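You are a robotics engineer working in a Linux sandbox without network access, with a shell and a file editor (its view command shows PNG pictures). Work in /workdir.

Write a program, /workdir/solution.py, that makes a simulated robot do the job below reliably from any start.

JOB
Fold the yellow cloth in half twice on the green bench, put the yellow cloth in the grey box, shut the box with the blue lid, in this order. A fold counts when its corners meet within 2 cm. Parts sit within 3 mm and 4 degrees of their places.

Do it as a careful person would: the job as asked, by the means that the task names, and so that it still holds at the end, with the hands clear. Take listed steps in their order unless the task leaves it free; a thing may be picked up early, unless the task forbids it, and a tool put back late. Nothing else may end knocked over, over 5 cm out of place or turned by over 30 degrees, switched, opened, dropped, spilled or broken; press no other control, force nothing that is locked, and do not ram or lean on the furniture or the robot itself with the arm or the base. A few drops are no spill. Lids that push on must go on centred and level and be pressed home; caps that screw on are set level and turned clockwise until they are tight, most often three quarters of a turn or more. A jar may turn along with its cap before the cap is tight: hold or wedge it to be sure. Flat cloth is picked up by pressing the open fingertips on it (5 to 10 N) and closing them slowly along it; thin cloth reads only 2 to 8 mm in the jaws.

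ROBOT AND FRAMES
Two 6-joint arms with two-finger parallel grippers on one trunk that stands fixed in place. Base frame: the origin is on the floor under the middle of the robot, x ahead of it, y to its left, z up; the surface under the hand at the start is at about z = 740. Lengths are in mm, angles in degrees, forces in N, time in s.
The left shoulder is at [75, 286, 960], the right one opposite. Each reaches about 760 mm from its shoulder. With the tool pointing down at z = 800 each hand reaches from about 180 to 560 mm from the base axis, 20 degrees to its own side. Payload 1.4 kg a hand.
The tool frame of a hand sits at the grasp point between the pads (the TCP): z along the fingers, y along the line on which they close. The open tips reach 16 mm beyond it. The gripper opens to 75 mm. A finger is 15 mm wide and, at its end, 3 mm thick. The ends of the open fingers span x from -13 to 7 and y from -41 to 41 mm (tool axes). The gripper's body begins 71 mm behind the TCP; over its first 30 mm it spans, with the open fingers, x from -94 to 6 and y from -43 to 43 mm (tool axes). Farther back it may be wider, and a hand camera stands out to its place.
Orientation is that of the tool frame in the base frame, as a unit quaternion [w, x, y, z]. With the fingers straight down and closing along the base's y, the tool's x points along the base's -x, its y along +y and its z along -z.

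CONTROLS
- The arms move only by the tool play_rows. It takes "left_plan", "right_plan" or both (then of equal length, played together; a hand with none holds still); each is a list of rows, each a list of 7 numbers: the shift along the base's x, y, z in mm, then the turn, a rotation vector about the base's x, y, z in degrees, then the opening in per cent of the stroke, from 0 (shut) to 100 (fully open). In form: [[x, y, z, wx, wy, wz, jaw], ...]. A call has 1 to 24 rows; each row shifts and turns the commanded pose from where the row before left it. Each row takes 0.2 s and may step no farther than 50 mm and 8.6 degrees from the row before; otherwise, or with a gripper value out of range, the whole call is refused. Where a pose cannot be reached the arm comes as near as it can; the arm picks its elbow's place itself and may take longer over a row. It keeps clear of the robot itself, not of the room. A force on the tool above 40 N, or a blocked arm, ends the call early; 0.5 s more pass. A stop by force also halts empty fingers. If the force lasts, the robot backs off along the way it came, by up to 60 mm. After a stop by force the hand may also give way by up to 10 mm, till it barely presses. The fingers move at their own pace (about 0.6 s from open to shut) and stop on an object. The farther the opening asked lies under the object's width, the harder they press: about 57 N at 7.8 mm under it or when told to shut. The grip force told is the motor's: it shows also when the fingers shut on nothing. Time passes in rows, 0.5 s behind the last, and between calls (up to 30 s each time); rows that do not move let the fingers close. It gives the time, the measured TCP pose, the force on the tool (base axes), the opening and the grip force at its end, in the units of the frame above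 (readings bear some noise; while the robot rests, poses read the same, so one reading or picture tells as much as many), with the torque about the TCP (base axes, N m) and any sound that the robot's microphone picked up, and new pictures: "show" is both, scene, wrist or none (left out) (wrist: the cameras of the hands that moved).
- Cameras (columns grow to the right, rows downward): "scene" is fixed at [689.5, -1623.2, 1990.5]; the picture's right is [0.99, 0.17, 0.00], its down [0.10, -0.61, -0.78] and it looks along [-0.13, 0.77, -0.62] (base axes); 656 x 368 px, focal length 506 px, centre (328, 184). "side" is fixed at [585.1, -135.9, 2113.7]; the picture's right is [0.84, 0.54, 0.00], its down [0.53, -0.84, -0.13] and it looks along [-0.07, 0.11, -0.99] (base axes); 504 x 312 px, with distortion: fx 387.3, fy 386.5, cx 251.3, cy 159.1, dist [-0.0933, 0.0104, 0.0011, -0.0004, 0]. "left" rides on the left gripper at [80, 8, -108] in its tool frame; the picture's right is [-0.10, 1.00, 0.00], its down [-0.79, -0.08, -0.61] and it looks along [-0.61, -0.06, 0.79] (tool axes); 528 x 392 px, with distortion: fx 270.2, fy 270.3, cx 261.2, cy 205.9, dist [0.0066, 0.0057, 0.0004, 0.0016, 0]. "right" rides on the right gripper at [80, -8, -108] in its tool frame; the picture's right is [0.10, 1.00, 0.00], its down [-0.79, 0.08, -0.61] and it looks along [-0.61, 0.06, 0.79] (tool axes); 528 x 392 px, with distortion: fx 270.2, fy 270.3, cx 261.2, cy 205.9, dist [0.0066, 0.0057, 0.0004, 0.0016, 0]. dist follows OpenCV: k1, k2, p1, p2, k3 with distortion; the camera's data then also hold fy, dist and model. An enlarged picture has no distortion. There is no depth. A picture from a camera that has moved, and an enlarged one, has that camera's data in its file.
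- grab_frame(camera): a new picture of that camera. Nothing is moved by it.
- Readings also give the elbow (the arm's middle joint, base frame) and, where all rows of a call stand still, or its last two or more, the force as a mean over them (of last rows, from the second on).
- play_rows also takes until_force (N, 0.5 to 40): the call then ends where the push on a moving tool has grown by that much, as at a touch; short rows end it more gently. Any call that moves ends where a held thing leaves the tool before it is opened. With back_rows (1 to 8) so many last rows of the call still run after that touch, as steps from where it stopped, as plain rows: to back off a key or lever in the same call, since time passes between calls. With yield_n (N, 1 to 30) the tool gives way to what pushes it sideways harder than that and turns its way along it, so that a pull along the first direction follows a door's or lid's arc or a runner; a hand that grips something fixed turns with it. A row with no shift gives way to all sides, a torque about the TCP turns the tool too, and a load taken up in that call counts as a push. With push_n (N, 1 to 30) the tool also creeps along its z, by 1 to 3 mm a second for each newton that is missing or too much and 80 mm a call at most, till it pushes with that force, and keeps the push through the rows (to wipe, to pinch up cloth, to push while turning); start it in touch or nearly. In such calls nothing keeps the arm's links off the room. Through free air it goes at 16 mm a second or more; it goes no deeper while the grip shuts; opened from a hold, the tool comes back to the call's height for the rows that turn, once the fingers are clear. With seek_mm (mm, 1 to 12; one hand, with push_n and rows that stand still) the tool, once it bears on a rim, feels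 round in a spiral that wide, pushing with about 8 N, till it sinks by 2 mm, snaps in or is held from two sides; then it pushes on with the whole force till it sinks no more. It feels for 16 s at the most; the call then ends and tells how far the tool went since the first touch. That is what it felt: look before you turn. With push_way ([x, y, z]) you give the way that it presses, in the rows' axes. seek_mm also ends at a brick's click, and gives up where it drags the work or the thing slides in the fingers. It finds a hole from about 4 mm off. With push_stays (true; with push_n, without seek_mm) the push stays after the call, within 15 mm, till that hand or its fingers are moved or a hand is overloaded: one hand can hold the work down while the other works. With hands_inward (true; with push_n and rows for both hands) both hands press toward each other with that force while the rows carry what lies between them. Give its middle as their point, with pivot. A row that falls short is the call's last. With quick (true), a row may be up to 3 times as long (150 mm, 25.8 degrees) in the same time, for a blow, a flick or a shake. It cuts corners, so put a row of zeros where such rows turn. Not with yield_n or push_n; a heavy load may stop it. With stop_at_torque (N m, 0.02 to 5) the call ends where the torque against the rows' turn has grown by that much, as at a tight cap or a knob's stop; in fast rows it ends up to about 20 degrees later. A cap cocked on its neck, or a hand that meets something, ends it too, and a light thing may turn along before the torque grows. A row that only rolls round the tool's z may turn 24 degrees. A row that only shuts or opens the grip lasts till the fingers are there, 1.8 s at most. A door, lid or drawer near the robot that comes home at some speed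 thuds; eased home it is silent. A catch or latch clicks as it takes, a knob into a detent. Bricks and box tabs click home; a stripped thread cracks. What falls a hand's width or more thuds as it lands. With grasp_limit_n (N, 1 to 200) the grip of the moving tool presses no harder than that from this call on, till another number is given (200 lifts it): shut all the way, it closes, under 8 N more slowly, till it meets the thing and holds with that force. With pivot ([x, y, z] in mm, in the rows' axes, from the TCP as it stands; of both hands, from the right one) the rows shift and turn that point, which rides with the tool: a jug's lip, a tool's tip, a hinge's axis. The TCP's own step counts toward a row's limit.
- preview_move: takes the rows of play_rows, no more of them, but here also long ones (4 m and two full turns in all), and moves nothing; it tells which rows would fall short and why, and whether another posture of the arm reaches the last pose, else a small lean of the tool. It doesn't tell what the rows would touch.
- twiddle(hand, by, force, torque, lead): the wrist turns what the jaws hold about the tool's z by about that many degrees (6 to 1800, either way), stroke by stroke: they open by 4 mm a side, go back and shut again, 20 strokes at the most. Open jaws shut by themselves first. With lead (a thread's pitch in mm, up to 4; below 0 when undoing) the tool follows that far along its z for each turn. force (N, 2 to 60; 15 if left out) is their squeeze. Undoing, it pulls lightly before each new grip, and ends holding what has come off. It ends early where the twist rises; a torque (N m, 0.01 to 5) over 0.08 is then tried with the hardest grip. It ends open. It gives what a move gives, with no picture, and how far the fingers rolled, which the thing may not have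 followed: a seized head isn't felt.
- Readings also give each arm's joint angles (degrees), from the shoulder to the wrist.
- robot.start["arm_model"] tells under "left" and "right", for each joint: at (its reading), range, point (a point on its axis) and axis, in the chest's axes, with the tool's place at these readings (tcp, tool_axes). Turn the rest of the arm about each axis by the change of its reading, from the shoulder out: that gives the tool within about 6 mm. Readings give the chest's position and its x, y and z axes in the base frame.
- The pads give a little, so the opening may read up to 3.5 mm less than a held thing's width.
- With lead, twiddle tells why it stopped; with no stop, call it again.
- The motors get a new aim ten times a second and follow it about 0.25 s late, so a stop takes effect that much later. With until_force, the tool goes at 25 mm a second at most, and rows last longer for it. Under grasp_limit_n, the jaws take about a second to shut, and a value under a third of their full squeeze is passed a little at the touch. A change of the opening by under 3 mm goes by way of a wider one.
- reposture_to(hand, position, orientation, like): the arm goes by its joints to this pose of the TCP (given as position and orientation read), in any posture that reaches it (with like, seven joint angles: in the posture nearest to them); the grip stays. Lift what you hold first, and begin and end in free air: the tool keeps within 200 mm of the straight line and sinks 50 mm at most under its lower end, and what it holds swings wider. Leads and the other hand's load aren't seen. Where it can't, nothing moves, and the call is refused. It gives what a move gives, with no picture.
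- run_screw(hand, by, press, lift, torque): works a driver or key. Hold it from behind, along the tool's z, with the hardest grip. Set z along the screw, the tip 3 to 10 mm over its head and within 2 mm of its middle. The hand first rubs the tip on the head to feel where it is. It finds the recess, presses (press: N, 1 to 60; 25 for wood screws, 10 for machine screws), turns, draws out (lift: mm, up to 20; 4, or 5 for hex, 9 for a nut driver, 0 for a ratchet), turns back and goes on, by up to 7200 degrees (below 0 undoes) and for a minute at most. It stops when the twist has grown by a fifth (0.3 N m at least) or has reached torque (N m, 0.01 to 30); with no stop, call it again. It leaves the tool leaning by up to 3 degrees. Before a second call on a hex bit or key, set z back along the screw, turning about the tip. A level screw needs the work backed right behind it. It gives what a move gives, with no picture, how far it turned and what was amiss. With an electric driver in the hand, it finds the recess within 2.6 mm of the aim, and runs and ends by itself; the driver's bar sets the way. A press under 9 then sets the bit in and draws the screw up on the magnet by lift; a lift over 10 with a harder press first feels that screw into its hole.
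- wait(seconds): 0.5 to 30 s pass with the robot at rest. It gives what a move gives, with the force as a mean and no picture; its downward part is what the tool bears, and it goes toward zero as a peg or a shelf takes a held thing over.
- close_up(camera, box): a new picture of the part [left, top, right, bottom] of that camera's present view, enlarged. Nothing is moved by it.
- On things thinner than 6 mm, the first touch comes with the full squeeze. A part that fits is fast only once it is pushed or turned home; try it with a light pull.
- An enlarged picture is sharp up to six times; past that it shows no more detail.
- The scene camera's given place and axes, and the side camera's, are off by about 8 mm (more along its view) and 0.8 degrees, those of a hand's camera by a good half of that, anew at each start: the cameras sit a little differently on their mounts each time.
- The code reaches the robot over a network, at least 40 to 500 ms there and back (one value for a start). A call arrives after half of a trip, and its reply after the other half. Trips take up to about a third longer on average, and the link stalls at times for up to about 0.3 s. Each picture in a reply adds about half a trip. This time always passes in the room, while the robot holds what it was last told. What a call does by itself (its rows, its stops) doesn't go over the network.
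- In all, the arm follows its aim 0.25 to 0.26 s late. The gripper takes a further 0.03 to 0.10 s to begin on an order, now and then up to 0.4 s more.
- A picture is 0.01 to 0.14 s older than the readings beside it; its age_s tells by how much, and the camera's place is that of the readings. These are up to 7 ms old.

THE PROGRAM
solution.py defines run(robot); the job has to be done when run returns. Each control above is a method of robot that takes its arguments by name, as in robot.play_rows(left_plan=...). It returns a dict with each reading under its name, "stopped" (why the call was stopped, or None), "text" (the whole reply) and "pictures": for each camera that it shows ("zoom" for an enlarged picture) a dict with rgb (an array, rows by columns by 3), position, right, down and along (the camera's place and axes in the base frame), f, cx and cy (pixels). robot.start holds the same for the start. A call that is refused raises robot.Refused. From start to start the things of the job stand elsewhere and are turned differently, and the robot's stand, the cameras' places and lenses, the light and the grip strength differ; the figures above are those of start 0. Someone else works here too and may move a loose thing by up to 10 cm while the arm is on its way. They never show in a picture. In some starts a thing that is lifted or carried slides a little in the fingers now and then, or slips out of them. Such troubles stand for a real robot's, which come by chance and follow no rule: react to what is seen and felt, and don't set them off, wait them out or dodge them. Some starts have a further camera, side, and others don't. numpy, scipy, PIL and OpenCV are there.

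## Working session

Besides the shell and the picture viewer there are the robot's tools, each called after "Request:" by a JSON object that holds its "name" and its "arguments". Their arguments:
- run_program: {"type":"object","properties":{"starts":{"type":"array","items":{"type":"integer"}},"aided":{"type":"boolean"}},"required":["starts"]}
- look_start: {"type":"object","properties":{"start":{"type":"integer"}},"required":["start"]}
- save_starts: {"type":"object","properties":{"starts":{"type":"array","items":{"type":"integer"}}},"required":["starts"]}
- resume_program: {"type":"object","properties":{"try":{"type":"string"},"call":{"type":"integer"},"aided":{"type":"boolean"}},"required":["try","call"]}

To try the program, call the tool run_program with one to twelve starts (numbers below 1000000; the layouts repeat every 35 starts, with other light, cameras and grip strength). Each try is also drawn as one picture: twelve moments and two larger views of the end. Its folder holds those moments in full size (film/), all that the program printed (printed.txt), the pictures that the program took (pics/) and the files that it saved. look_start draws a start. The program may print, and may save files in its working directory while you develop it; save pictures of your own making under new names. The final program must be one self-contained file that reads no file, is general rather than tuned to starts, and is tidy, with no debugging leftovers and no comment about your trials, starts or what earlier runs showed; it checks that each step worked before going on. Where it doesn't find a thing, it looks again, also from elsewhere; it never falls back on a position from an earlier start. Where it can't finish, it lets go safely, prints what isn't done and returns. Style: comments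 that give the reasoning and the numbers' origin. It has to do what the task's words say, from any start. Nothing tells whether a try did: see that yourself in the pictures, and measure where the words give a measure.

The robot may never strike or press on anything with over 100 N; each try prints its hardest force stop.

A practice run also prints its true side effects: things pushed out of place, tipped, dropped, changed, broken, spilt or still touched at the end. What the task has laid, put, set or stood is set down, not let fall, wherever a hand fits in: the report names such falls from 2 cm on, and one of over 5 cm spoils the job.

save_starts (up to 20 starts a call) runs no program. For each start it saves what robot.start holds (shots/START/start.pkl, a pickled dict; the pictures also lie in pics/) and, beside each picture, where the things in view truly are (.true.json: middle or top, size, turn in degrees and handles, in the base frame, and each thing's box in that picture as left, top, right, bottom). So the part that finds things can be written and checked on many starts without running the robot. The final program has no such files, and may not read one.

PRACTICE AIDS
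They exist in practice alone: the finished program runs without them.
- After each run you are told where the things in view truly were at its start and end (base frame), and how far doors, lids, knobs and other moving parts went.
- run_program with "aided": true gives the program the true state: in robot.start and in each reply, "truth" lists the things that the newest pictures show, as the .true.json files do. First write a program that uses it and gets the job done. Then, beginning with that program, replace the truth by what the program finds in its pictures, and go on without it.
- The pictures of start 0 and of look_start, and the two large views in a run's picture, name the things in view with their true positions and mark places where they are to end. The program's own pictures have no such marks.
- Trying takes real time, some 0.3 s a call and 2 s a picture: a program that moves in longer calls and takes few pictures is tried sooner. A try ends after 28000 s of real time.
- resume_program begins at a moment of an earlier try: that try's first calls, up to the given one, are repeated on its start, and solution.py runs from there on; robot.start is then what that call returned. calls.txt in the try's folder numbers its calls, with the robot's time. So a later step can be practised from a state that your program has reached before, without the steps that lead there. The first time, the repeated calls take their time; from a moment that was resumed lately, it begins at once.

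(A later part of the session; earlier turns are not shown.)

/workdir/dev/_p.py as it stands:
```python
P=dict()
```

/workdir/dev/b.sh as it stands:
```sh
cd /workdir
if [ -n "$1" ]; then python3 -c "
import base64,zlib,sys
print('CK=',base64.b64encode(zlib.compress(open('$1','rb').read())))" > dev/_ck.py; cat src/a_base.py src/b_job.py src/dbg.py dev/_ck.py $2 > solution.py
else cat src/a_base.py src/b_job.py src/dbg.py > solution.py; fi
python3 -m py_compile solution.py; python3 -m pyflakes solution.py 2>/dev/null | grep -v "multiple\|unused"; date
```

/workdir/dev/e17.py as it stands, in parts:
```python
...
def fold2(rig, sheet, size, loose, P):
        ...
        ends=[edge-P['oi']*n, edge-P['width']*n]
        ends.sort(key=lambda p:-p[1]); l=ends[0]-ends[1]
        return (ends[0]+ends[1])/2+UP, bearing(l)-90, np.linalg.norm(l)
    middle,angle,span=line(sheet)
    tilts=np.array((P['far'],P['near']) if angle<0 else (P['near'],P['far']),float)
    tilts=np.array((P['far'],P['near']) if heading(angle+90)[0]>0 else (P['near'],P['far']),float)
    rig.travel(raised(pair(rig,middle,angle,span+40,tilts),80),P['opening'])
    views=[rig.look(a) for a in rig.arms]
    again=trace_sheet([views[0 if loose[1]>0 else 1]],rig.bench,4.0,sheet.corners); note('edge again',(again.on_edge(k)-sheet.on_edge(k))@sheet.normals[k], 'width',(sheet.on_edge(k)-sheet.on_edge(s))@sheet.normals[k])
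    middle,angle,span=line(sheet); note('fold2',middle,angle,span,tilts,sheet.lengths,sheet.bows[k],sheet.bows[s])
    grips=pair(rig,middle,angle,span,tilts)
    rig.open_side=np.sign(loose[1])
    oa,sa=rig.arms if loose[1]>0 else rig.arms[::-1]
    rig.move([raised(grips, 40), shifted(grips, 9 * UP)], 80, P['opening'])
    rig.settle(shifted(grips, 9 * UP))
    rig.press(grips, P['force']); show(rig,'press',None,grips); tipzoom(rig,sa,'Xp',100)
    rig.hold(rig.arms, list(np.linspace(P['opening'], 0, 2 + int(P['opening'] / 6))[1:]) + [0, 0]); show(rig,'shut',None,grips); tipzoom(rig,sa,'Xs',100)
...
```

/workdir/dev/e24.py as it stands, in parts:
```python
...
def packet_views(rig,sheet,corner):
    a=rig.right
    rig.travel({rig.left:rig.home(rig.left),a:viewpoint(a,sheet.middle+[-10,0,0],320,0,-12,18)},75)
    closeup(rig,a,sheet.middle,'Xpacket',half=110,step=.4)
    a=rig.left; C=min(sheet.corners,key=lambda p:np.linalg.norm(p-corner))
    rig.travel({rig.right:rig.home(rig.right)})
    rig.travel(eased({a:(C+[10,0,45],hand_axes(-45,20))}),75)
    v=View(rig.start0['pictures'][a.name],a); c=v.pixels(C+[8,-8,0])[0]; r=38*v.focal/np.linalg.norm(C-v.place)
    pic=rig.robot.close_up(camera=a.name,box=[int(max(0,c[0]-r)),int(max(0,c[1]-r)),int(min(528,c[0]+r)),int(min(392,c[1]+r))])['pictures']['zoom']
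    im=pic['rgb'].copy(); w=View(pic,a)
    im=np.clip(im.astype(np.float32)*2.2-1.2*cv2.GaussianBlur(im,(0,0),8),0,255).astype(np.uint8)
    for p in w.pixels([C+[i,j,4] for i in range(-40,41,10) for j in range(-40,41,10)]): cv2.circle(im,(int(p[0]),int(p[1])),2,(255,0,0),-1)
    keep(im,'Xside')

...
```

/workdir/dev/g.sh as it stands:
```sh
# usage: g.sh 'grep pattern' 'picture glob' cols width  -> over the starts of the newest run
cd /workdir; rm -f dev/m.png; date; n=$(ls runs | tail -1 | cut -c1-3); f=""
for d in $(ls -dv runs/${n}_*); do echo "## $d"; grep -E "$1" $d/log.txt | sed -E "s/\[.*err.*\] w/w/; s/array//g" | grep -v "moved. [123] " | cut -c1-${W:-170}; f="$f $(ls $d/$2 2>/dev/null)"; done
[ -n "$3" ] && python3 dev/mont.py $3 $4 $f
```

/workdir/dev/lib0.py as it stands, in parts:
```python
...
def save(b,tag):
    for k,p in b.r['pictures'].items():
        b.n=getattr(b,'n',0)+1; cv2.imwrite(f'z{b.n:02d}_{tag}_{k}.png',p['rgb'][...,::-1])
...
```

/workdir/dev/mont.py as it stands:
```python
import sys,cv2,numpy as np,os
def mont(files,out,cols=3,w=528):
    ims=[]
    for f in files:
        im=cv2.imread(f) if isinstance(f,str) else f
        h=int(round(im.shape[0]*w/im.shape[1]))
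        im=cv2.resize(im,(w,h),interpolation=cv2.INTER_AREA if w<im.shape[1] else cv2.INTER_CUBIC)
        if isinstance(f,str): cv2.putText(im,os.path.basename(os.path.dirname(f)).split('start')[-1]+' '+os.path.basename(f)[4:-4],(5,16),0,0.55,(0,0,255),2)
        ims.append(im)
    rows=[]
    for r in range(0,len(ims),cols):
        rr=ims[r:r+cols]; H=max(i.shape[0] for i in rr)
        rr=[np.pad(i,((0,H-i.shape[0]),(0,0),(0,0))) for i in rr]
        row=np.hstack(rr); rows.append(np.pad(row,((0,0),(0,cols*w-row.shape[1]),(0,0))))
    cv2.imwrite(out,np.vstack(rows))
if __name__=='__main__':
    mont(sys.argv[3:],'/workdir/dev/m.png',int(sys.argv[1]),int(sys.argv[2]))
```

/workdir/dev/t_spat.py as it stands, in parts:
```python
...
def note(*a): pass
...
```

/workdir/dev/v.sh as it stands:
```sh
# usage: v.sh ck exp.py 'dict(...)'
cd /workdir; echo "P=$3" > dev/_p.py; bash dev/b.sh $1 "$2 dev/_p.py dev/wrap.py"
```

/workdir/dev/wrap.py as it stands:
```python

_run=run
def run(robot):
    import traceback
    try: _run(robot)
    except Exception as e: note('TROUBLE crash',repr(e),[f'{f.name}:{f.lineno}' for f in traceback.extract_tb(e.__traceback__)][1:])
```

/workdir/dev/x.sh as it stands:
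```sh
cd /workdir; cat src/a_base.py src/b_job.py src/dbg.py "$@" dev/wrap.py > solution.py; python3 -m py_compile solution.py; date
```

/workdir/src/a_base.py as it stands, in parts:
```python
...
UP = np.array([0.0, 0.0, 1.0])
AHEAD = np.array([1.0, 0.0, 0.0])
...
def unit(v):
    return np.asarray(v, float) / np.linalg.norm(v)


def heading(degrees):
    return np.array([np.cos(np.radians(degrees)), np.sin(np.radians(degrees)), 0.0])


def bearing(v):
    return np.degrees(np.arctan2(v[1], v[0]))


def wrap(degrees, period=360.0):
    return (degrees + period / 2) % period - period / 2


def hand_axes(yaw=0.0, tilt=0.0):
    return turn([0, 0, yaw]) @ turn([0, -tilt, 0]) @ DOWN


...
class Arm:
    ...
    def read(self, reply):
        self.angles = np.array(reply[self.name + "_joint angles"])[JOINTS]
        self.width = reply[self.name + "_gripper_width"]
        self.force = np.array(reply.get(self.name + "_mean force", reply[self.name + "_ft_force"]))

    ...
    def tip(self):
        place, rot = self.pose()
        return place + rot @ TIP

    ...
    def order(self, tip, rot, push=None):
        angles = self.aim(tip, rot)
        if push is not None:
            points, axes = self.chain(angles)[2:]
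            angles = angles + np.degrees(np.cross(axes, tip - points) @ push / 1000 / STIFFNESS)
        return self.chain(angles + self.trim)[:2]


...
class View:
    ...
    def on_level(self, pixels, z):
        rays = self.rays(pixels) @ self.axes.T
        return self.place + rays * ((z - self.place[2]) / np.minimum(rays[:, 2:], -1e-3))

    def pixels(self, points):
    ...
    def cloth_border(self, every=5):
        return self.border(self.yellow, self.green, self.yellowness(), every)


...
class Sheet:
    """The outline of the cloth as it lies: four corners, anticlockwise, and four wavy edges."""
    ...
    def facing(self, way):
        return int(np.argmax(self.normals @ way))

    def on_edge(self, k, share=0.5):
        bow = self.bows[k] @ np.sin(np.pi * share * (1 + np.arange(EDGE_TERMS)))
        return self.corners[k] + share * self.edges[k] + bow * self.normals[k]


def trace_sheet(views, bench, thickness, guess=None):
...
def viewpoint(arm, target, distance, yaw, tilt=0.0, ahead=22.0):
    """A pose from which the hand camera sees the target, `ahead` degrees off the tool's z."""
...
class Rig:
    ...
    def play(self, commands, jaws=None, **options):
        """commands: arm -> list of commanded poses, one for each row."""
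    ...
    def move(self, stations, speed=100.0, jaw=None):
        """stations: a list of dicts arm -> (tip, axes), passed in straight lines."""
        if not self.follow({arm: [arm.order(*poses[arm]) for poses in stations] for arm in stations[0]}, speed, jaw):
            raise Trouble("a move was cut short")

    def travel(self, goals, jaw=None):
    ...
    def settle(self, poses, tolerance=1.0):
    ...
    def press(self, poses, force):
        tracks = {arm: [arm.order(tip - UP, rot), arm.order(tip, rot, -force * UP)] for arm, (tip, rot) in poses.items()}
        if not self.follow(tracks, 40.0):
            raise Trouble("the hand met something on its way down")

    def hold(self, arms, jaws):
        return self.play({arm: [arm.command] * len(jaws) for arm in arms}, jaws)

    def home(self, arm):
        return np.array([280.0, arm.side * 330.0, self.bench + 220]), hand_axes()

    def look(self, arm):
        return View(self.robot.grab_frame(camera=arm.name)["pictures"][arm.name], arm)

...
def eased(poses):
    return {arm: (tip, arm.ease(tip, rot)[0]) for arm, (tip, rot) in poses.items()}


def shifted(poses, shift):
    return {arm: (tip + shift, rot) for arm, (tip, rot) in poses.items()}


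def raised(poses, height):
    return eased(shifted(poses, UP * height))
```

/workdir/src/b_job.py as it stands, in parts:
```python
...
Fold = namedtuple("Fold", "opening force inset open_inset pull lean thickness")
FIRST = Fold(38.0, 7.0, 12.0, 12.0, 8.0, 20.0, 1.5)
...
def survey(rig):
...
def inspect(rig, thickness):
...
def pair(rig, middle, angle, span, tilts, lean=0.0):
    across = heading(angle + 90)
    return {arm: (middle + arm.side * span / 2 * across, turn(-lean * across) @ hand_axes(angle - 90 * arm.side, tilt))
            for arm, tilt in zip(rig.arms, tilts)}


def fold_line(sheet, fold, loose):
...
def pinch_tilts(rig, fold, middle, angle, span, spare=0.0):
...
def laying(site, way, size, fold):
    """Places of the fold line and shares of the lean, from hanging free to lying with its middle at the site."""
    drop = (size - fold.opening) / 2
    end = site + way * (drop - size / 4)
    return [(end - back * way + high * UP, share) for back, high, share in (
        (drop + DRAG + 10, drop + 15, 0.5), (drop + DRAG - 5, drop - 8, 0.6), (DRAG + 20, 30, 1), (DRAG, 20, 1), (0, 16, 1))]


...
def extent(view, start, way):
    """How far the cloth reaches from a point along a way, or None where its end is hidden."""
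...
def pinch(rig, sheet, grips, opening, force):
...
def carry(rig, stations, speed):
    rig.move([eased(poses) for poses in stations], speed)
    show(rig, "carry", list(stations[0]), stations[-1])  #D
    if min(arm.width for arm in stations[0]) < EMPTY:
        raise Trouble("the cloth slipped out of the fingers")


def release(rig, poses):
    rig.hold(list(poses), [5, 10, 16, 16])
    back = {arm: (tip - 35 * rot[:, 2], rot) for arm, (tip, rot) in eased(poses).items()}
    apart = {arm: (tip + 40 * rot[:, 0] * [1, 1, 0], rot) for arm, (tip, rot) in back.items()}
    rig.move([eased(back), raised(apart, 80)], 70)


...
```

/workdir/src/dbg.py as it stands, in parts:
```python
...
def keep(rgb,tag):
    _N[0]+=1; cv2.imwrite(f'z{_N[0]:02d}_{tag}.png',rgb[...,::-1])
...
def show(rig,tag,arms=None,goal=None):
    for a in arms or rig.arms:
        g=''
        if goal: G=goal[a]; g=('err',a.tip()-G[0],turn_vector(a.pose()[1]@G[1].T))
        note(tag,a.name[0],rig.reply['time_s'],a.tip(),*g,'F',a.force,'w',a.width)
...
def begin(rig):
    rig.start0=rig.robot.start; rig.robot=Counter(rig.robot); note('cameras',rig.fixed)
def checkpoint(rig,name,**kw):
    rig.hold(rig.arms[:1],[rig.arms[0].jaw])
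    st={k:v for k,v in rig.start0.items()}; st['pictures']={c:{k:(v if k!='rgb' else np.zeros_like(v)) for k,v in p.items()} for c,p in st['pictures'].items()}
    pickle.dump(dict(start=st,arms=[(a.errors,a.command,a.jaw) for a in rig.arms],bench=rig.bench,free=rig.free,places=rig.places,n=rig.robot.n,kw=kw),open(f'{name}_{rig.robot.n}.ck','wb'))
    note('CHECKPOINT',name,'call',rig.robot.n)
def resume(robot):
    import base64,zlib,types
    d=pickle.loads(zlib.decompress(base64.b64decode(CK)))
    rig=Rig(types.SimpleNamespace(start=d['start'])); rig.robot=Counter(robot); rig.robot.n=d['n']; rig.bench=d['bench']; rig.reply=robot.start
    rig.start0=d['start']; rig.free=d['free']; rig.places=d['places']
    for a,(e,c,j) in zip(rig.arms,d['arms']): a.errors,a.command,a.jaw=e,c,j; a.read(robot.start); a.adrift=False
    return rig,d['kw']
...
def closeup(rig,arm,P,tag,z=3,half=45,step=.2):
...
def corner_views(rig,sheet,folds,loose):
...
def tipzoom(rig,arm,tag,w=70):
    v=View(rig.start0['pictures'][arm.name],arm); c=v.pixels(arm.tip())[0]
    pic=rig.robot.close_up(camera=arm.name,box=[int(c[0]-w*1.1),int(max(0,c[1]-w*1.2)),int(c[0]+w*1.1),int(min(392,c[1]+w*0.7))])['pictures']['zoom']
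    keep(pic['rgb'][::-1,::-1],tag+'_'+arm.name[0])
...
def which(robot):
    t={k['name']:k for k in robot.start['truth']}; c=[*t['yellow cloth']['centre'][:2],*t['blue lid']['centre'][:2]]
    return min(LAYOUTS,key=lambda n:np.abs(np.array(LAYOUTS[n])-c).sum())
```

View /workdir/dev/m.png

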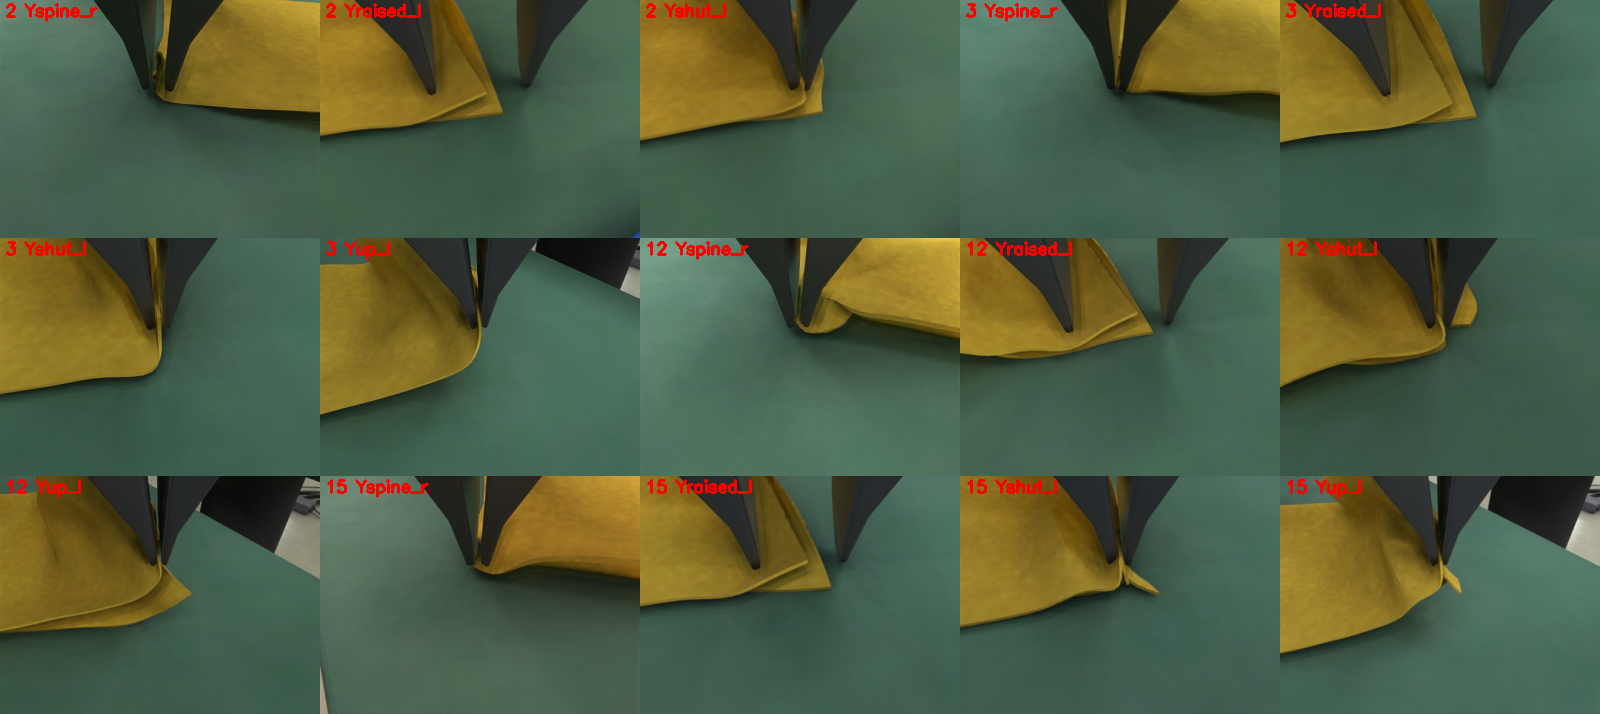

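```bash
cd /workdir && cat > dev/e25.py <<'EOF'
def fold1(rig, sheet, size, site, final):
    fold=FIRST
    middle, angle, span = fold_line(sheet, fold, AHEAD)
    tilts = pinch_tilts(rig, fold, middle, angle, span, 2)
    rig.travel(raised(pair(rig, middle, angle, span + 40, tilts), 100), fold.opening)
    views = [rig.look(arm) for arm in rig.arms]
    sheet = trace_sheet(views, rig.bench, fold.thickness, sheet.corners)
    middle, angle, span = fold_line(sheet, fold, AHEAD)
    middle=middle-P['off']*heading(angle)
    grips = pair(rig, middle, angle, span, tilts)
    pinch(rig, sheet, grips, fold.opening, fold.force)
    for arm in rig.arms:
        view = rig.look(arm)
        start = arm.tip() * [1, 1, 0] + UP * (rig.bench + 2) - 14 * arm.side * heading(angle + 90)
        note("extent", arm.name, [extent(view, start, sign * heading(angle)) for sign in (1, -1)])
        arm.trim = np.zeros(6)
    rig.move([grips], 80)
    way=heading(final)
    stations = laying(site, way, size, fold)
    top, last = stations[0][0][2] - middle[2], np.full(2, 10.)
    carry(rig, [pair(rig, middle + high * UP, angle, span + fold.pull, tilts) for high in (15, 60, 100, top)], 70)
    start = middle + top * UP
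    carry(rig, [pair(rig, start + t * (stations[0][0] - start) + 35 * math.sin(math.pi * t) ** 0.5 * UP, angle + t * (final - angle),
                     span + fold.pull, tilts + t * (last - tilts), 0) for t in (0.15, 0.5, 0.85, 1.0)], 90)
    rig.places["cloth"] = site
    path = [pair(rig, place, final, span + fold.pull, last, -share * P['lean']) for place, share in stations[1:]]
    carry(rig, path, 50)
    jaws=[5,10,16,24,30]
    rig.play({a:[a.order(*eased(shifted(path[-1],way*j/2))[a]) for j in jaws] for a in rig.arms},jaws)
    end=shifted(path[-1],way*(15+P['push'])-P['down']*UP)
    rig.move([eased(end),raised(end,70)],50)
    return -way

def edge_picture(rig,arm,edge,n,tag,half=40,deep=22,step=.15):
    v=View(rig.start0['pictures'][arm.name],arm); along=np.cross(UP,n)
    px=v.pixels([edge+a*half*along+b*deep*n for a in (-1,1) for b in (-1,1)])
    box=np.r_[np.maximum(px.min(0)-3,0),np.minimum(px.max(0)+3,[528,392])].astype(int).tolist()
    w=View(rig.robot.close_up(camera=arm.name,box=box)['pictures']['zoom'],arm)
    a,b=np.meshgrid(np.arange(-half,half,step),np.arange(-deep,deep/2,step))
    g=edge+a[...,None]*along+b[...,None]*n+2*UP
    px=w.pixels(g).reshape(*a.shape,2).astype(np.float32); im=cv2.remap(w.rgb,px[...,0],px[...,1],cv2.INTER_CUBIC)
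    np.save(f'edge_{tag}.npy',im)
    im=np.clip(im.astype(np.float32)*2.6-1.6*cv2.GaussianBlur(im,(0,0),2/step),0,255).astype(np.uint8)
    for mm in range(-20,11,5): im[int((mm+deep)/step),:12 if mm else 30]=(255,0,0); im[int((mm+deep)/step),-12:]=(255,0,0)
    keep(im,tag)

def fold2(rig, sheet, size, loose):
    k=sheet.facing(loose); s=(k+2)%4
    oa,sa=rig.arms if loose[1]>0 else rig.arms[::-1]
    n=unit(sheet.normals[k]-sheet.normals[s]); along=np.cross(UP,n)
    centre=(sheet.on_edge((k+1)%4)+sheet.on_edge((k+3)%4))/2
    edge=sheet.on_edge(k); edge=edge+along*((centre-edge)@along)
    angle=wrap(bearing(along),180); opening=P['opening']
    tilts={oa:P['near'],sa:P['far']}; tilts=np.array([tilts[a] for a in rig.arms],float)
    def at(oi,width,high=1,lean=0,edge_=None):
        e=edge if edge_ is None else edge_
        return pair(rig,e-(oi+width)/2*n+high*UP,angle,width-oi,tilts,lean)
    rig.travel(raised(at(-10,P['width']+10),70),opening)
    rig.move([at(-8,P['width'],28)],80); rig.settle(at(-8,P['width'],28),2)
    v=rig.look(oa); pts=v.on_level(v.cloth_border(1),rig.bench+1)-edge; pts=pts[(np.abs(pts@along)<opening/2+8)&(np.abs(pts@n)<12)]
    slope,off=np.polyfit(pts@along,pts@n,1); note('edge again',off,np.degrees(slope),len(pts),'width',(sheet.on_edge(k)-sheet.on_edge(s))@n,sheet.lengths)
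    edge=edge+off*n
    edge_picture(rig,oa,edge,n,'Yedge')
    grips=at(P['oi'],P['width'])
    rig.open_side=np.sign(loose[1])
    rig.move([shifted(grips, 9 * UP)], 80)
    rig.settle(shifted(grips, 9 * UP),0.7)
    rig.press(grips, P['force']); show(rig,'press',None,grips); note('  out',(oa.tip()-grips[oa][0])@n); tipzoom(rig,oa,'Ypress',110)
    rig.hold(rig.arms, list(np.linspace(opening, 0, 2 + int(opening / 6))[1:]) + [0, 0]); show(rig,'shut',None,grips); tipzoom(rig,oa,'Yruck',110)
    for arm in rig.arms: arm.trim = np.zeros(6)
    H=P['rehigh']
    rig.move([grips,at(P['oi'],P['width'],H+P['extra']),at(P['oi'],P['width'],H)], 60)
    rig.hold([oa],[10,25,P['reopen'],P['reopen']])
    again=at(P['deep'],P['width'],H)
    rig.move([{oa:again[oa]}],50); rig.settle({oa:again[oa]},1.5); tipzoom(rig,oa,'Yover',110)
    rig.hold([oa],list(np.linspace(P['reopen'],0,7)[1:])+[0,0]); note('regrip',oa.width,sa.width); tipzoom(rig,oa,'Yagain',110)
    oa.trim=np.zeros(6)
    middle=edge-(P['deep']+P['width'])/2*n+H*UP; span=P['width']-P['deep']
    fold=Fold(opening+2*P['extra'],7,0,0,P['pull'],P['lean2'],10)
    site,final=np.array([440.,0,rig.bench]),0
    drop=(size-opening)/2; way=-heading(final); end=site+way*(drop-size/4); Dg=P['drag']
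    stations=[(end-back*way+high*UP,share) for back,high,share in ((drop+Dg+10,drop+12,.5),(drop+Dg-P['skim'],drop-14,.6),(Dg-5,34,1),(Dg-22,24,1),(0,P['low'],1))]
    top, last = stations[0][0][2] - middle[2], np.full(2, 24.)
    carry(rig, [pair(rig, middle + high * UP, angle, span + fold.pull, tilts+min(1,high/60)*(last-tilts)) for high in (15, 60, 100, top)], 70)
    tipzoom(rig,oa,'Ylift',170)
    start = middle + top * UP
    carry(rig, [pair(rig, start + t * (stations[0][0] - start) + 25 * math.sin(math.pi * t) ** 0.5 * UP, angle + t * (final - angle),
                     span + fold.pull, last, t * fold.lean / 2) for t in (0.15, 0.5, 0.85, 1.0)], 90)
    rig.places["cloth"] = site
    path = [pair(rig, place, final, span + fold.pull, last, share * fold.lean) for place, share in stations[1:]]
    carry(rig, path, 50)
    release(rig, path[-1])
    rig.way=heading(final)
    return heading(final)

def packet_views(rig,sheet):
    a=rig.right
    rig.travel({rig.left:rig.home(rig.left),a:viewpoint(a,sheet.middle+[-10,0,0],320,0,-12,18)},75)
    closeup(rig,a,sheet.middle,'Xpacket',half=110,step=.4)
    side=rig.open_side; a=rig.left if side>0 else rig.right; w=rig.way; o=np.cross(UP,w)*side; C=max(sheet.corners,key=lambda p:p@(w+o))
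    rig.travel({rig.right:rig.home(rig.right)})
    rig.travel(eased({a:(C-25*w+10*o+45*UP,hand_axes(bearing(w)-80*side,25))}),75)
    v=View(rig.start0['pictures'][a.name],a); c=v.pixels(C-8*w-8*o)[0]; r=35*v.focal/np.linalg.norm(C-v.place)
    pic=rig.robot.close_up(camera=a.name,box=[int(max(0,c[0]-r)),int(max(0,c[1]-r)),int(min(528,c[0]+r)),int(min(392,c[1]+r))])['pictures']['zoom']
    im=pic['rgb'].copy(); w=View(pic,a)
    im=np.clip(im.astype(np.float32)*2.2-1.2*cv2.GaussianBlur(im,(0,0),8),0,255).astype(np.uint8)
    for p in w.pixels([C+i*rig.way+j*o+4*UP for i in range(-40,41,10) for j in range(-40,41,10)]): cv2.circle(im,(int(p[0]),int(p[1])),2,(255,0,0),-1)
    keep(im[::-1,::-1],'Xside')

D=dict(off=1,lean=10,push=15,down=6,oi=4,width=145,far=12,near=28,opening=54,force=6,pull=3,lean2=40,rehigh=8,extra=0,reopen=46,deep=22,drag=45,skim=30,low=16)
VAR={1:{},2:{},12:dict(extra=15),13:dict(extra=15),14:dict(opening=40,extra=15),15:dict(opening=40,extra=15)}
def run(robot):
    global P
    rig=Rig(robot); begin(rig); L,R=rig.arms
    P={**D,**VAR[which(robot)]}; note('VAR',VAR[which(robot)])
    sg=1
    sheet=survey(rig); size=sheet.lengths.mean()
    loose=fold1(rig,sheet,size,np.array([410.,10*sg,rig.bench]),-45*sg)
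    sheet=inspect(rig,10.0)
    checkpoint(rig,'s1',sheet=(sheet.corners,sheet.bows),loose=loose,size=size)
    loose=fold2(rig,sheet,size,loose)
    sheet=inspect(rig,10.0); packet_views(rig,sheet)
    checkpoint(rig,'s2',sheet=(sheet.corners,sheet.bows),loose=loose,size=size)
EOF
bash dev/x.sh dev/e25.py
```

```text
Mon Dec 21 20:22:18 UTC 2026
```

Request:
{"name": "run_program", "arguments": {"starts": [1,2,12,13,14,15], "aided": true}}

```text
start 1: the program ran to its end; ended at 125 s after 79 calls; force stops 0; side effects: none; picture: runs/044_start1/film.png
truly, at the start (base frame, mm): yellow cloth middle [479.0, -72.0, 741.0]; green bench top [599.0, -50.0, 740.0], turned -90.0 degrees; box top [450.0, -370.0, 744.0], turned -90.0 degrees; blue lid middle [436.0, 246.0, 758.0], turned 1.0 degrees; grey box middle [450.0, -370.0, 762.0], turned -90.0 degrees
truly, at the end (base frame, mm): yellow cloth middle [435.0, 2.0, 745.0]; green bench top [599.0, -50.0, 740.0], turned -90.0 degrees; box top [450.0, -370.0, 744.0], turned -90.0 degrees; blue lid middle [436.0, 246.0, 758.0], turned 1.0 degrees; grey box middle [450.0, -370.0, 762.0], turned -90.0 degrees

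start 2: the program ran to its end; ended at 133 s after 83 calls; force stops 0; side effects: none; picture: runs/044_start2/film.png
truly, at the start (base frame, mm): yellow cloth middle [447.0, -26.0, 741.0]; green bench top [549.0, -50.0, 740.0], turned -90.0 degrees; box top [400.0, -370.0, 744.0], turned -90.0 degrees; blue lid middle [412.0, 326.0, 758.0], turned -103.0 degrees; grey box middle [400.0, -370.0, 762.0], turned -90.0 degrees
truly, at the end (base frame, mm): yellow cloth middle [440.0, 6.0, 747.0]; green bench top [549.0, -50.0, 740.0], turned -90.0 degrees; box top [400.0, -370.0, 744.0], turned -90.0 degrees; blue lid middle [412.0, 326.0, 758.0], turned -103.0 degrees; grey box middle [400.0, -370.0, 762.0], turned -90.0 degrees

start 12: the program ran to its end; ended at 136 s after 81 calls; force stops 0; side effects: none; picture: runs/044_start12/film.png
truly, at the start (base frame, mm): yellow cloth middle [458.0, -19.0, 741.0]; green bench top [599.0, 0.0, 740.0], turned -90.0 degrees; box top [450.0, -320.0, 744.0], turned -90.0 degrees; blue lid middle [472.0, 371.0, 758.0], turned 111.0 degrees; grey box middle [450.0, -320.0, 762.0], turned -90.0 degrees
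truly, at the end (base frame, mm): yellow cloth middle [457.0, -23.0, 749.0]; green bench top [599.0, 0.0, 740.0], turned -90.0 degrees; box top [450.0, -320.0, 744.0], turned -90.0 degrees; blue lid middle [472.0, 371.0, 758.0], turned 111.0 degrees; grey box middle [450.0, -320.0, 762.0], turned -90.0 degrees

start 13: the program ran to its end; ended at 146 s after 81 calls; force stops 0; side effects: none; picture: runs/044_start13/film.png
truly, at the start (base frame, mm): yellow cloth middle [426.0, -17.0, 741.0]; green bench top [599.0, 0.0, 740.0], turned -90.0 degrees; box top [450.0, -320.0, 744.0], turned -90.0 degrees; blue lid middle [504.0, 355.0, 758.0], turned 124.0 degrees; grey box middle [450.0, -320.0, 762.0], turned -90.0 degrees
truly, at the end (base frame, mm): yellow cloth middle [443.0, 0.0, 748.0]; green bench top [599.0, 0.0, 740.0], turned -90.0 degrees; box top [450.0, -320.0, 744.0], turned -90.0 degrees; blue lid middle [504.0, 355.0, 758.0], turned 124.0 degrees; grey box middle [450.0, -320.0, 762.0], turned -90.0 degrees

start 14: the program ran to its end; ended at 107 s after 62 calls; force stops 0; side effects: gc cloth is still touched; picture: runs/044_start14/film.png
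truly, at the start (base frame, mm): yellow cloth middle [416.0, -40.0, 741.0]; green bench top [549.0, -50.0, 740.0], turned -90.0 degrees; box top [400.0, -370.0, 744.0], turned -90.0 degrees; blue lid middle [440.0, 389.0, 758.0], turned -97.0 degrees; grey box middle [400.0, -370.0, 762.0], turned -90.0 degrees
truly, at the end (base frame, mm): yellow cloth middle [394.0, 32.0, 808.0]; green bench top [549.0, -50.0, 740.0], turned -90.0 degrees; box top [400.0, -370.0, 744.0], turned -90.0 degrees; blue lid middle [440.0, 389.0, 758.0], turned -97.0 degrees; grey box middle [400.0, -370.0, 762.0], turned -90.0 degrees

start 15: the program ran to its end; ended at 136 s after 82 calls; force stops 0; side effects: none; picture: runs/044_start15/film.png
truly, at the start (base frame, mm): yellow cloth middle [434.0, -15.0, 741.0]; green bench top [599.0, 0.0, 740.0], turned -90.0 degrees; box top [450.0, -320.0, 744.0], turned -90.0 degrees; blue lid middle [448.0, 346.0, 758.0], turned -45.0 degrees; grey box middle [450.0, -320.0, 762.0], turned -90.0 degrees
truly, at the end (base frame, mm): yellow cloth middle [439.0, 2.0, 746.0]; green bench top [599.0, 0.0, 740.0], turned -90.0 degrees; box top [450.0, -320.0, 744.0], turned -90.0 degrees; blue lid middle [448.0, 346.0, 758.0], turned -45.0 degrees; grey box middle [450.0, -320.0, 762.0], turned -90.0 degrees
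```

```bash
cd /workdir && bash dev/g.sh 'VAR|TROUBLE|STOPPED|extent|edge again|  out|regrip' 'z*_Y*.png' 6 320
```

```text
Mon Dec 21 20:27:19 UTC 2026
## runs/044_start1
VAR {}
extent left [130.0, 126.0]
extent right [130.0, 130.0]
edge again -1.15 -1.11 108 width 149.37 [145.2 305.9 136.8 308.9]
  out 0.61
regrip 4.0 2.1
## runs/044_start2
VAR {}
extent left [128.0, 125.0]
extent right [130.0, 131.0]
edge again -3.78 -1.26 110 width 149.65 [145.8 301.1 150.8 304.7]
  out -0.95
STOPPED 82.4 ['stopped in row 8 (left hand): the held thing left the tool; the commanded pose is now the measured one'] [13.8, 14.5]
regrip 3.8 4.0
## runs/044_start12
VAR {'extra': 15}
extent left [128.0, 126.0]
extent right [129.0, 128.0]
edge again -2.57 -0.82 115 width 149.43 [141.2 303.9 149.5 309.7]
  out -0.25
regrip 7.9 1.8
## runs/044_start13
VAR {'extra': 15}
extent left [129.0, 127.0]
extent right [132.0, 131.0]
edge again -4.24 -2.64 109 width 151.45 [146.7 301.4 150.4 306.2]
  out -1.59
STOPPED 85.7 ['stopped in row 8 (left hand): the held thing left the tool; the commanded pose is now the measured one'] [13.2, 13.5]
regrip 3.0 1.8
## runs/044_start14
VAR {'opening': 40, 'extra': 15}
extent left [129.0, 128.0]
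extent right [131.0, 131.0]
edge again -2.42 -1.36 91 width 150.18 [144.1 305.1 149.6 311.6]
  out -2.37
regrip 3.2 0.3
TROUBLE crash Trouble('the cloth slipped out of the fingers') ['run:1377', 'fold2:1340', 'carry:873']
## runs/044_start15
VAR {'opening': 40, 'extra': 15}
extent left [129.0, 126.0]
extent right [130.0, 130.0]
edge again -1.66 -0.68 90 width 150.17 [143.5 303.2 150.6 309.6]
  out -1.4
regrip 3.6 2.0
```

View /workdir/dev/m.png

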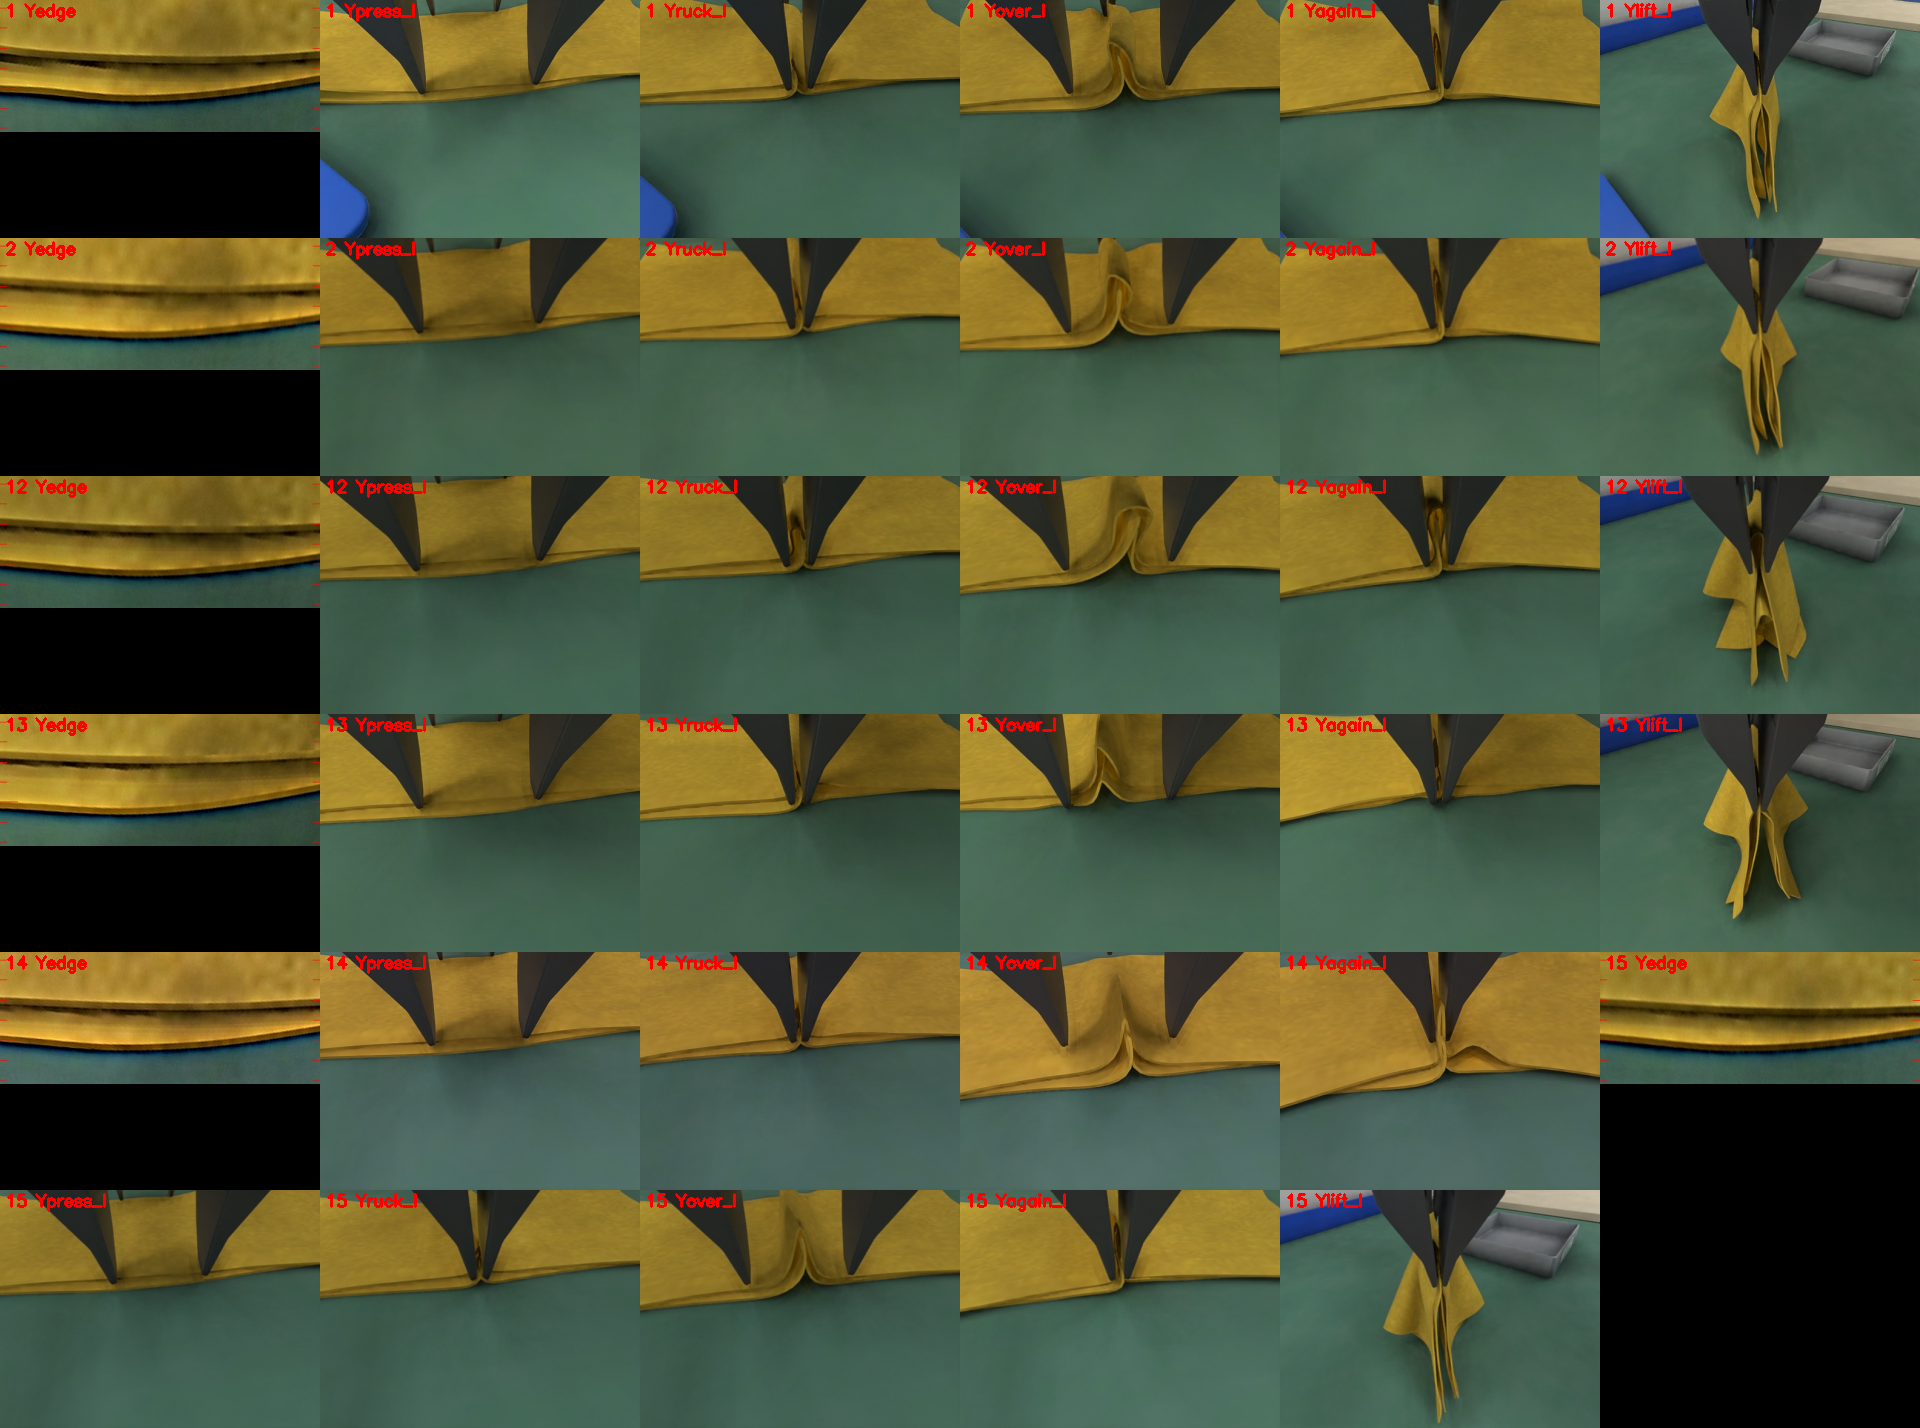

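```bash
cd /workdir && bash dev/g.sh 'XXX' 'z*_X*.png' 4 400 >/dev/null; grep -E "press|shut|settled" runs/044_start13/log.txt | tail -12 | cut -c1-200;  grep -E "press|shut|settled" runs/044_start12/log.txt | tail -8 | cut -c1-200
```

```text
press r 36.6 [ 416.9 -164.   742.8] err [-0.3  0.7  1.5] [-0.2 -0.1  0.1] F [ 2.1 -1.5  9.2] w 38.1
shut l 44.7 [424.6 116.3 741.5] err [ 0.3 -0.3  0.2] [ 0.3 -0.1  0. ] F [ 0.6 -0.2  8.5] w 2.0
shut r 44.7 [ 416.9 -163.1  742.5] err [-0.3  1.6  1.2] [-0.1 -0.2 -0.2] F [ 0.4 -0.3  9.3] w 3.4
settled l 74.6 [346.9  76.  767.1] err [-1.3  1.4 -1.2] [-0.   0.1  0.3] F [-3.1  1.2  0.7] w 53.7
settled r 74.6 [455.8 -35.  766.7] err [-0.1 -0.9 -1.5] [ 0.1 -0.1 -0.1] F [ 0.8 -0.1  0.1] w 53.9
settled l 79.5 [360.4  62.6 749.8] err [ 0.8 -0.5 -0.5] [-0.1 -0.2  0.1] F [ 0.2 -0.1  0.6] w 53.7
settled r 79.5 [458.5 -38.2 749. ] err [-0.3 -1.  -1.2] [-0.1  0.1  0.2] F [ 6.3  3.6 -1.1] w 53.9
press l 81.6 [359.2  60.4 743.9] err [-0.4 -2.6  2.7] [-0.4  0.  -0.1] F [-0.2  0.5  9.4] w 53.7
press r 81.6 [458.6 -36.7 742.4] err [-0.2  0.4  1.1] [0.1 0.  0.3] F [ 0.2 -0.3  7.2] w 53.9
shut l 92.0 [359.7  58.1 744.3] err [ 0.1 -5.   3. ] [-0.9 -0.3 -0.4] F [ 0.1  0.1 10.4] w 4.2
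shut r 92.0 [457.8 -38.3 742. ] err [-1.  -1.1  0.7] [-0.   0.2  0.1] F [-0.2  0.2  7.7] w 1.8
settled l 105.5 [366.3  55.5 744.8] err [-6.   5.2 -3.5] [1.3 1.4 0.2] F [-0.9  1.8  2.4] w 46.1
settled r 74.8 [461.7 -35.6 769. ] err [1.7 0.9 0.1] [ 0.3 -0.1  0. ] F [-2.8 -0.2  0.4] w 53.9
settled l 79.4 [362.5  61.1 750.1] err [ 0.2 -0.4 -0.8] [-0.2 -0.1  0.2] F [-1.3  0.2  0.8] w 54.1
settled r 79.4 [458.7 -39.5 746.3] err [-3.1 -1.1 -4.6] [-0.4  0.5 -0.1] F [ 1.6  1.3 -0.5] w 53.9
press l 81.2 [362.1  61.  743.6] err [-0.2 -0.6  1.7] [-0.   0.3  0.3] F [-1.3  2.3 11.5] w 54.1
press r 81.2 [459.8 -39.3 741.5] err [-2.  -1.  -0.4] [-0.1  0.3 -0.2] F [-4.4 -3.5  7.5] w 54.2
shut l 95.9 [364.9  58.8 743.3] err [ 2.6 -2.7  1.4] [-0.6 -0.1  0.3] F [-0.8  0.8  8.2] w 7.9
shut r 95.9 [460.1 -38.2 741.5] err [-1.7  0.2 -0.4] [-0.   0.1 -0.2] F [-0.1  0.1  7.2] w 1.8
settled l 103.5 [373.7  50.2 748.2] err [-1.3  1.4 -0.7] [0.4 0.3 0.4] F [-3.   2.8  0.4] w 45.7
```

View /workdir/dev/m.png

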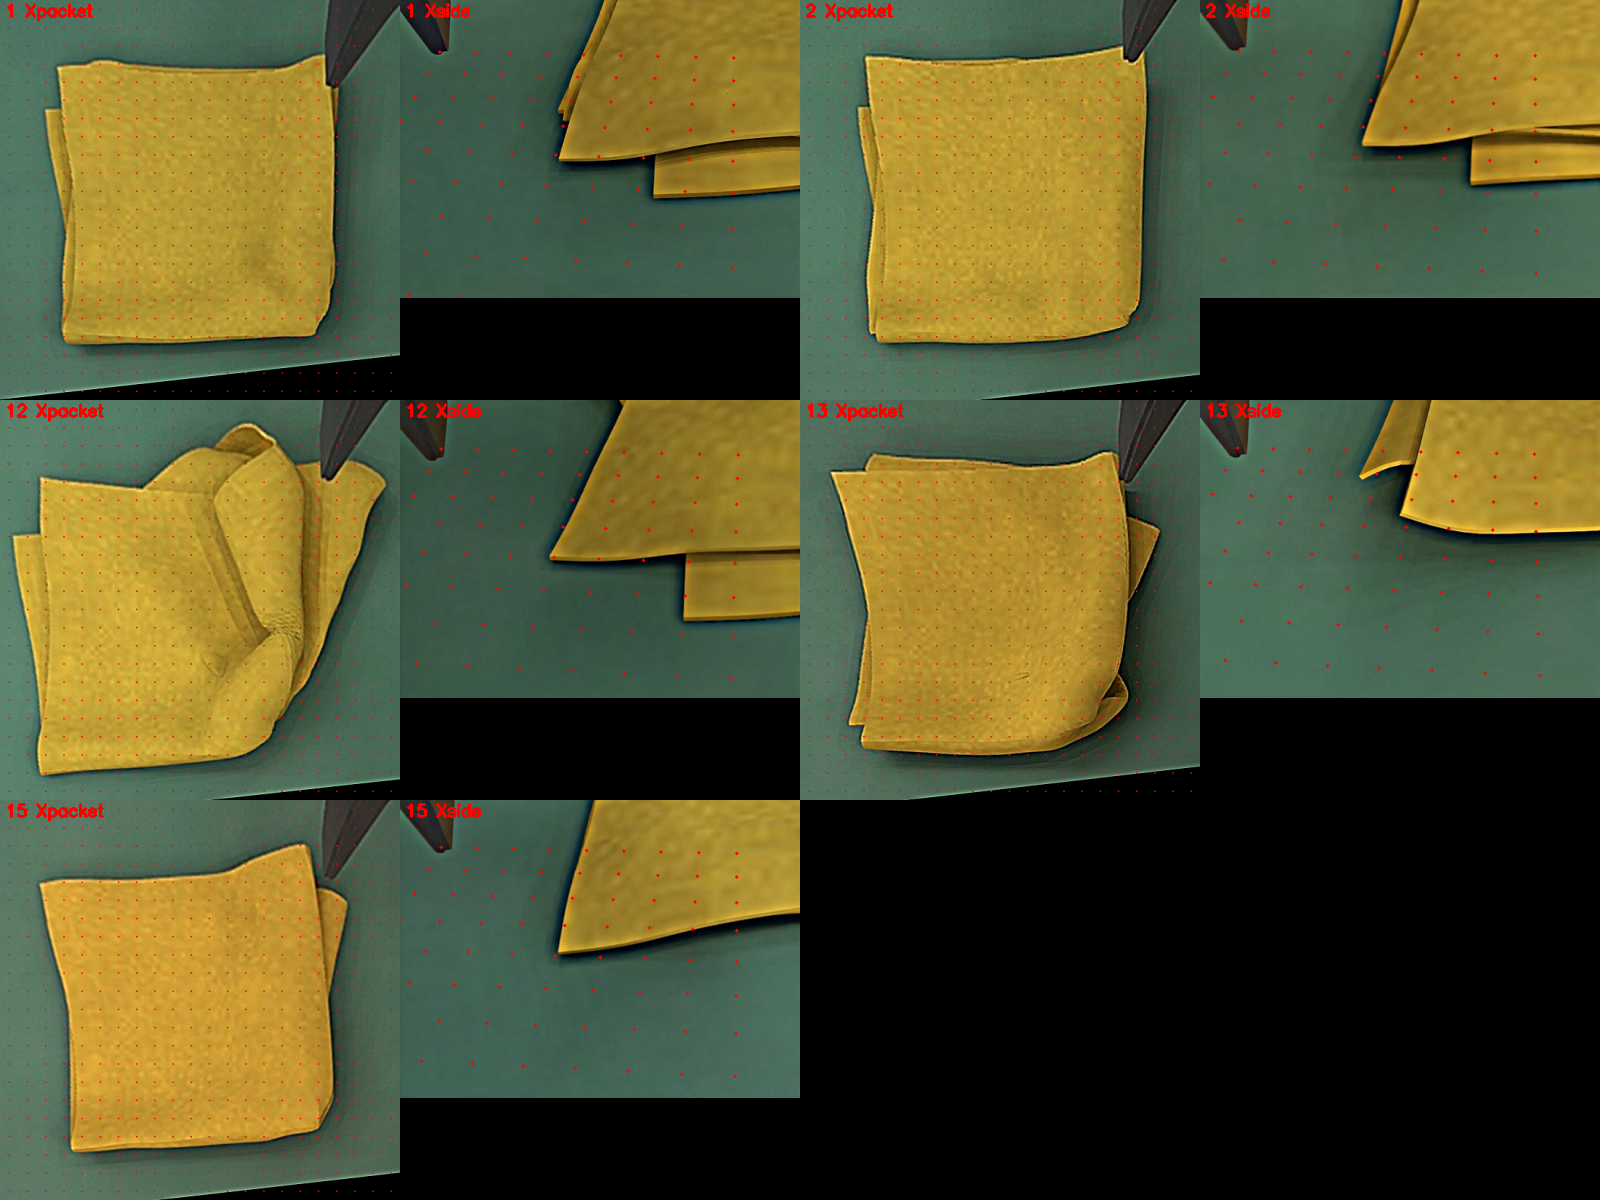

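```bash
cd /workdir && ls runs/044_start2/*.ck && python3 - <<'EOF'
s=open('dev/e25.py').read()
s=s.replace('''    carry(rig, path, 50)
    release(rig, path[-1])
    rig.way''','''    if P.get('film'):
        for poses in path:
            carry(rig,[poses],50); wide(rig,oa); wide(rig,sa)
        rig.hold(rig.arms,[5,10,16,16]); wide(rig,oa); wide(rig,sa)
        back = {arm: (tip - 35 * rot[:, 2], rot) for arm, (tip, rot) in eased(path[-1]).items()}
        rig.move([eased(back)],70); wide(rig,oa); wide(rig,sa)
        rig.move([raised(back,70)],70)
    else:
        carry(rig, path, 50)
        release(rig, path[-1])
    rig.way''')
s=s.replace('''def fold2(''','''def wide(rig,arm):
    box=[150,110,528,330] if arm.side<0 else [0,110,378,330]
    box=[60,90,468,340]
    keep(rig.robot.close_up(camera=arm.name,box=box)['pictures']['zoom']['rgb'][::-1,::-1],'W'+arm.name[0])

def fold2(''')
open('dev/e25.py','w').write(s)
open('dev/r25.py','w').write('''
def run(robot):
    global P
    P={**D,**P}
    rig,kw=resume(robot); sheet=Sheet(*kw['sheet']); loose=kw['loose']; size=kw['size']
    if P.get('corners'): corner_views(rig,sheet,1,loose)
    loose=fold2(rig,sheet,size,loose)
    sheet=inspect(rig,10.0); packet_views(rig,sheet)
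''')
EOF
bash dev/v.sh runs/044_start2/s1_*.ck "dev/e25.py dev/r25.py" 'dict(film=1,corners=1)'
```

```text
runs/044_start2/s1_43.ck
runs/044_start2/s2_83.ck
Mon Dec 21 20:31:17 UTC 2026
```

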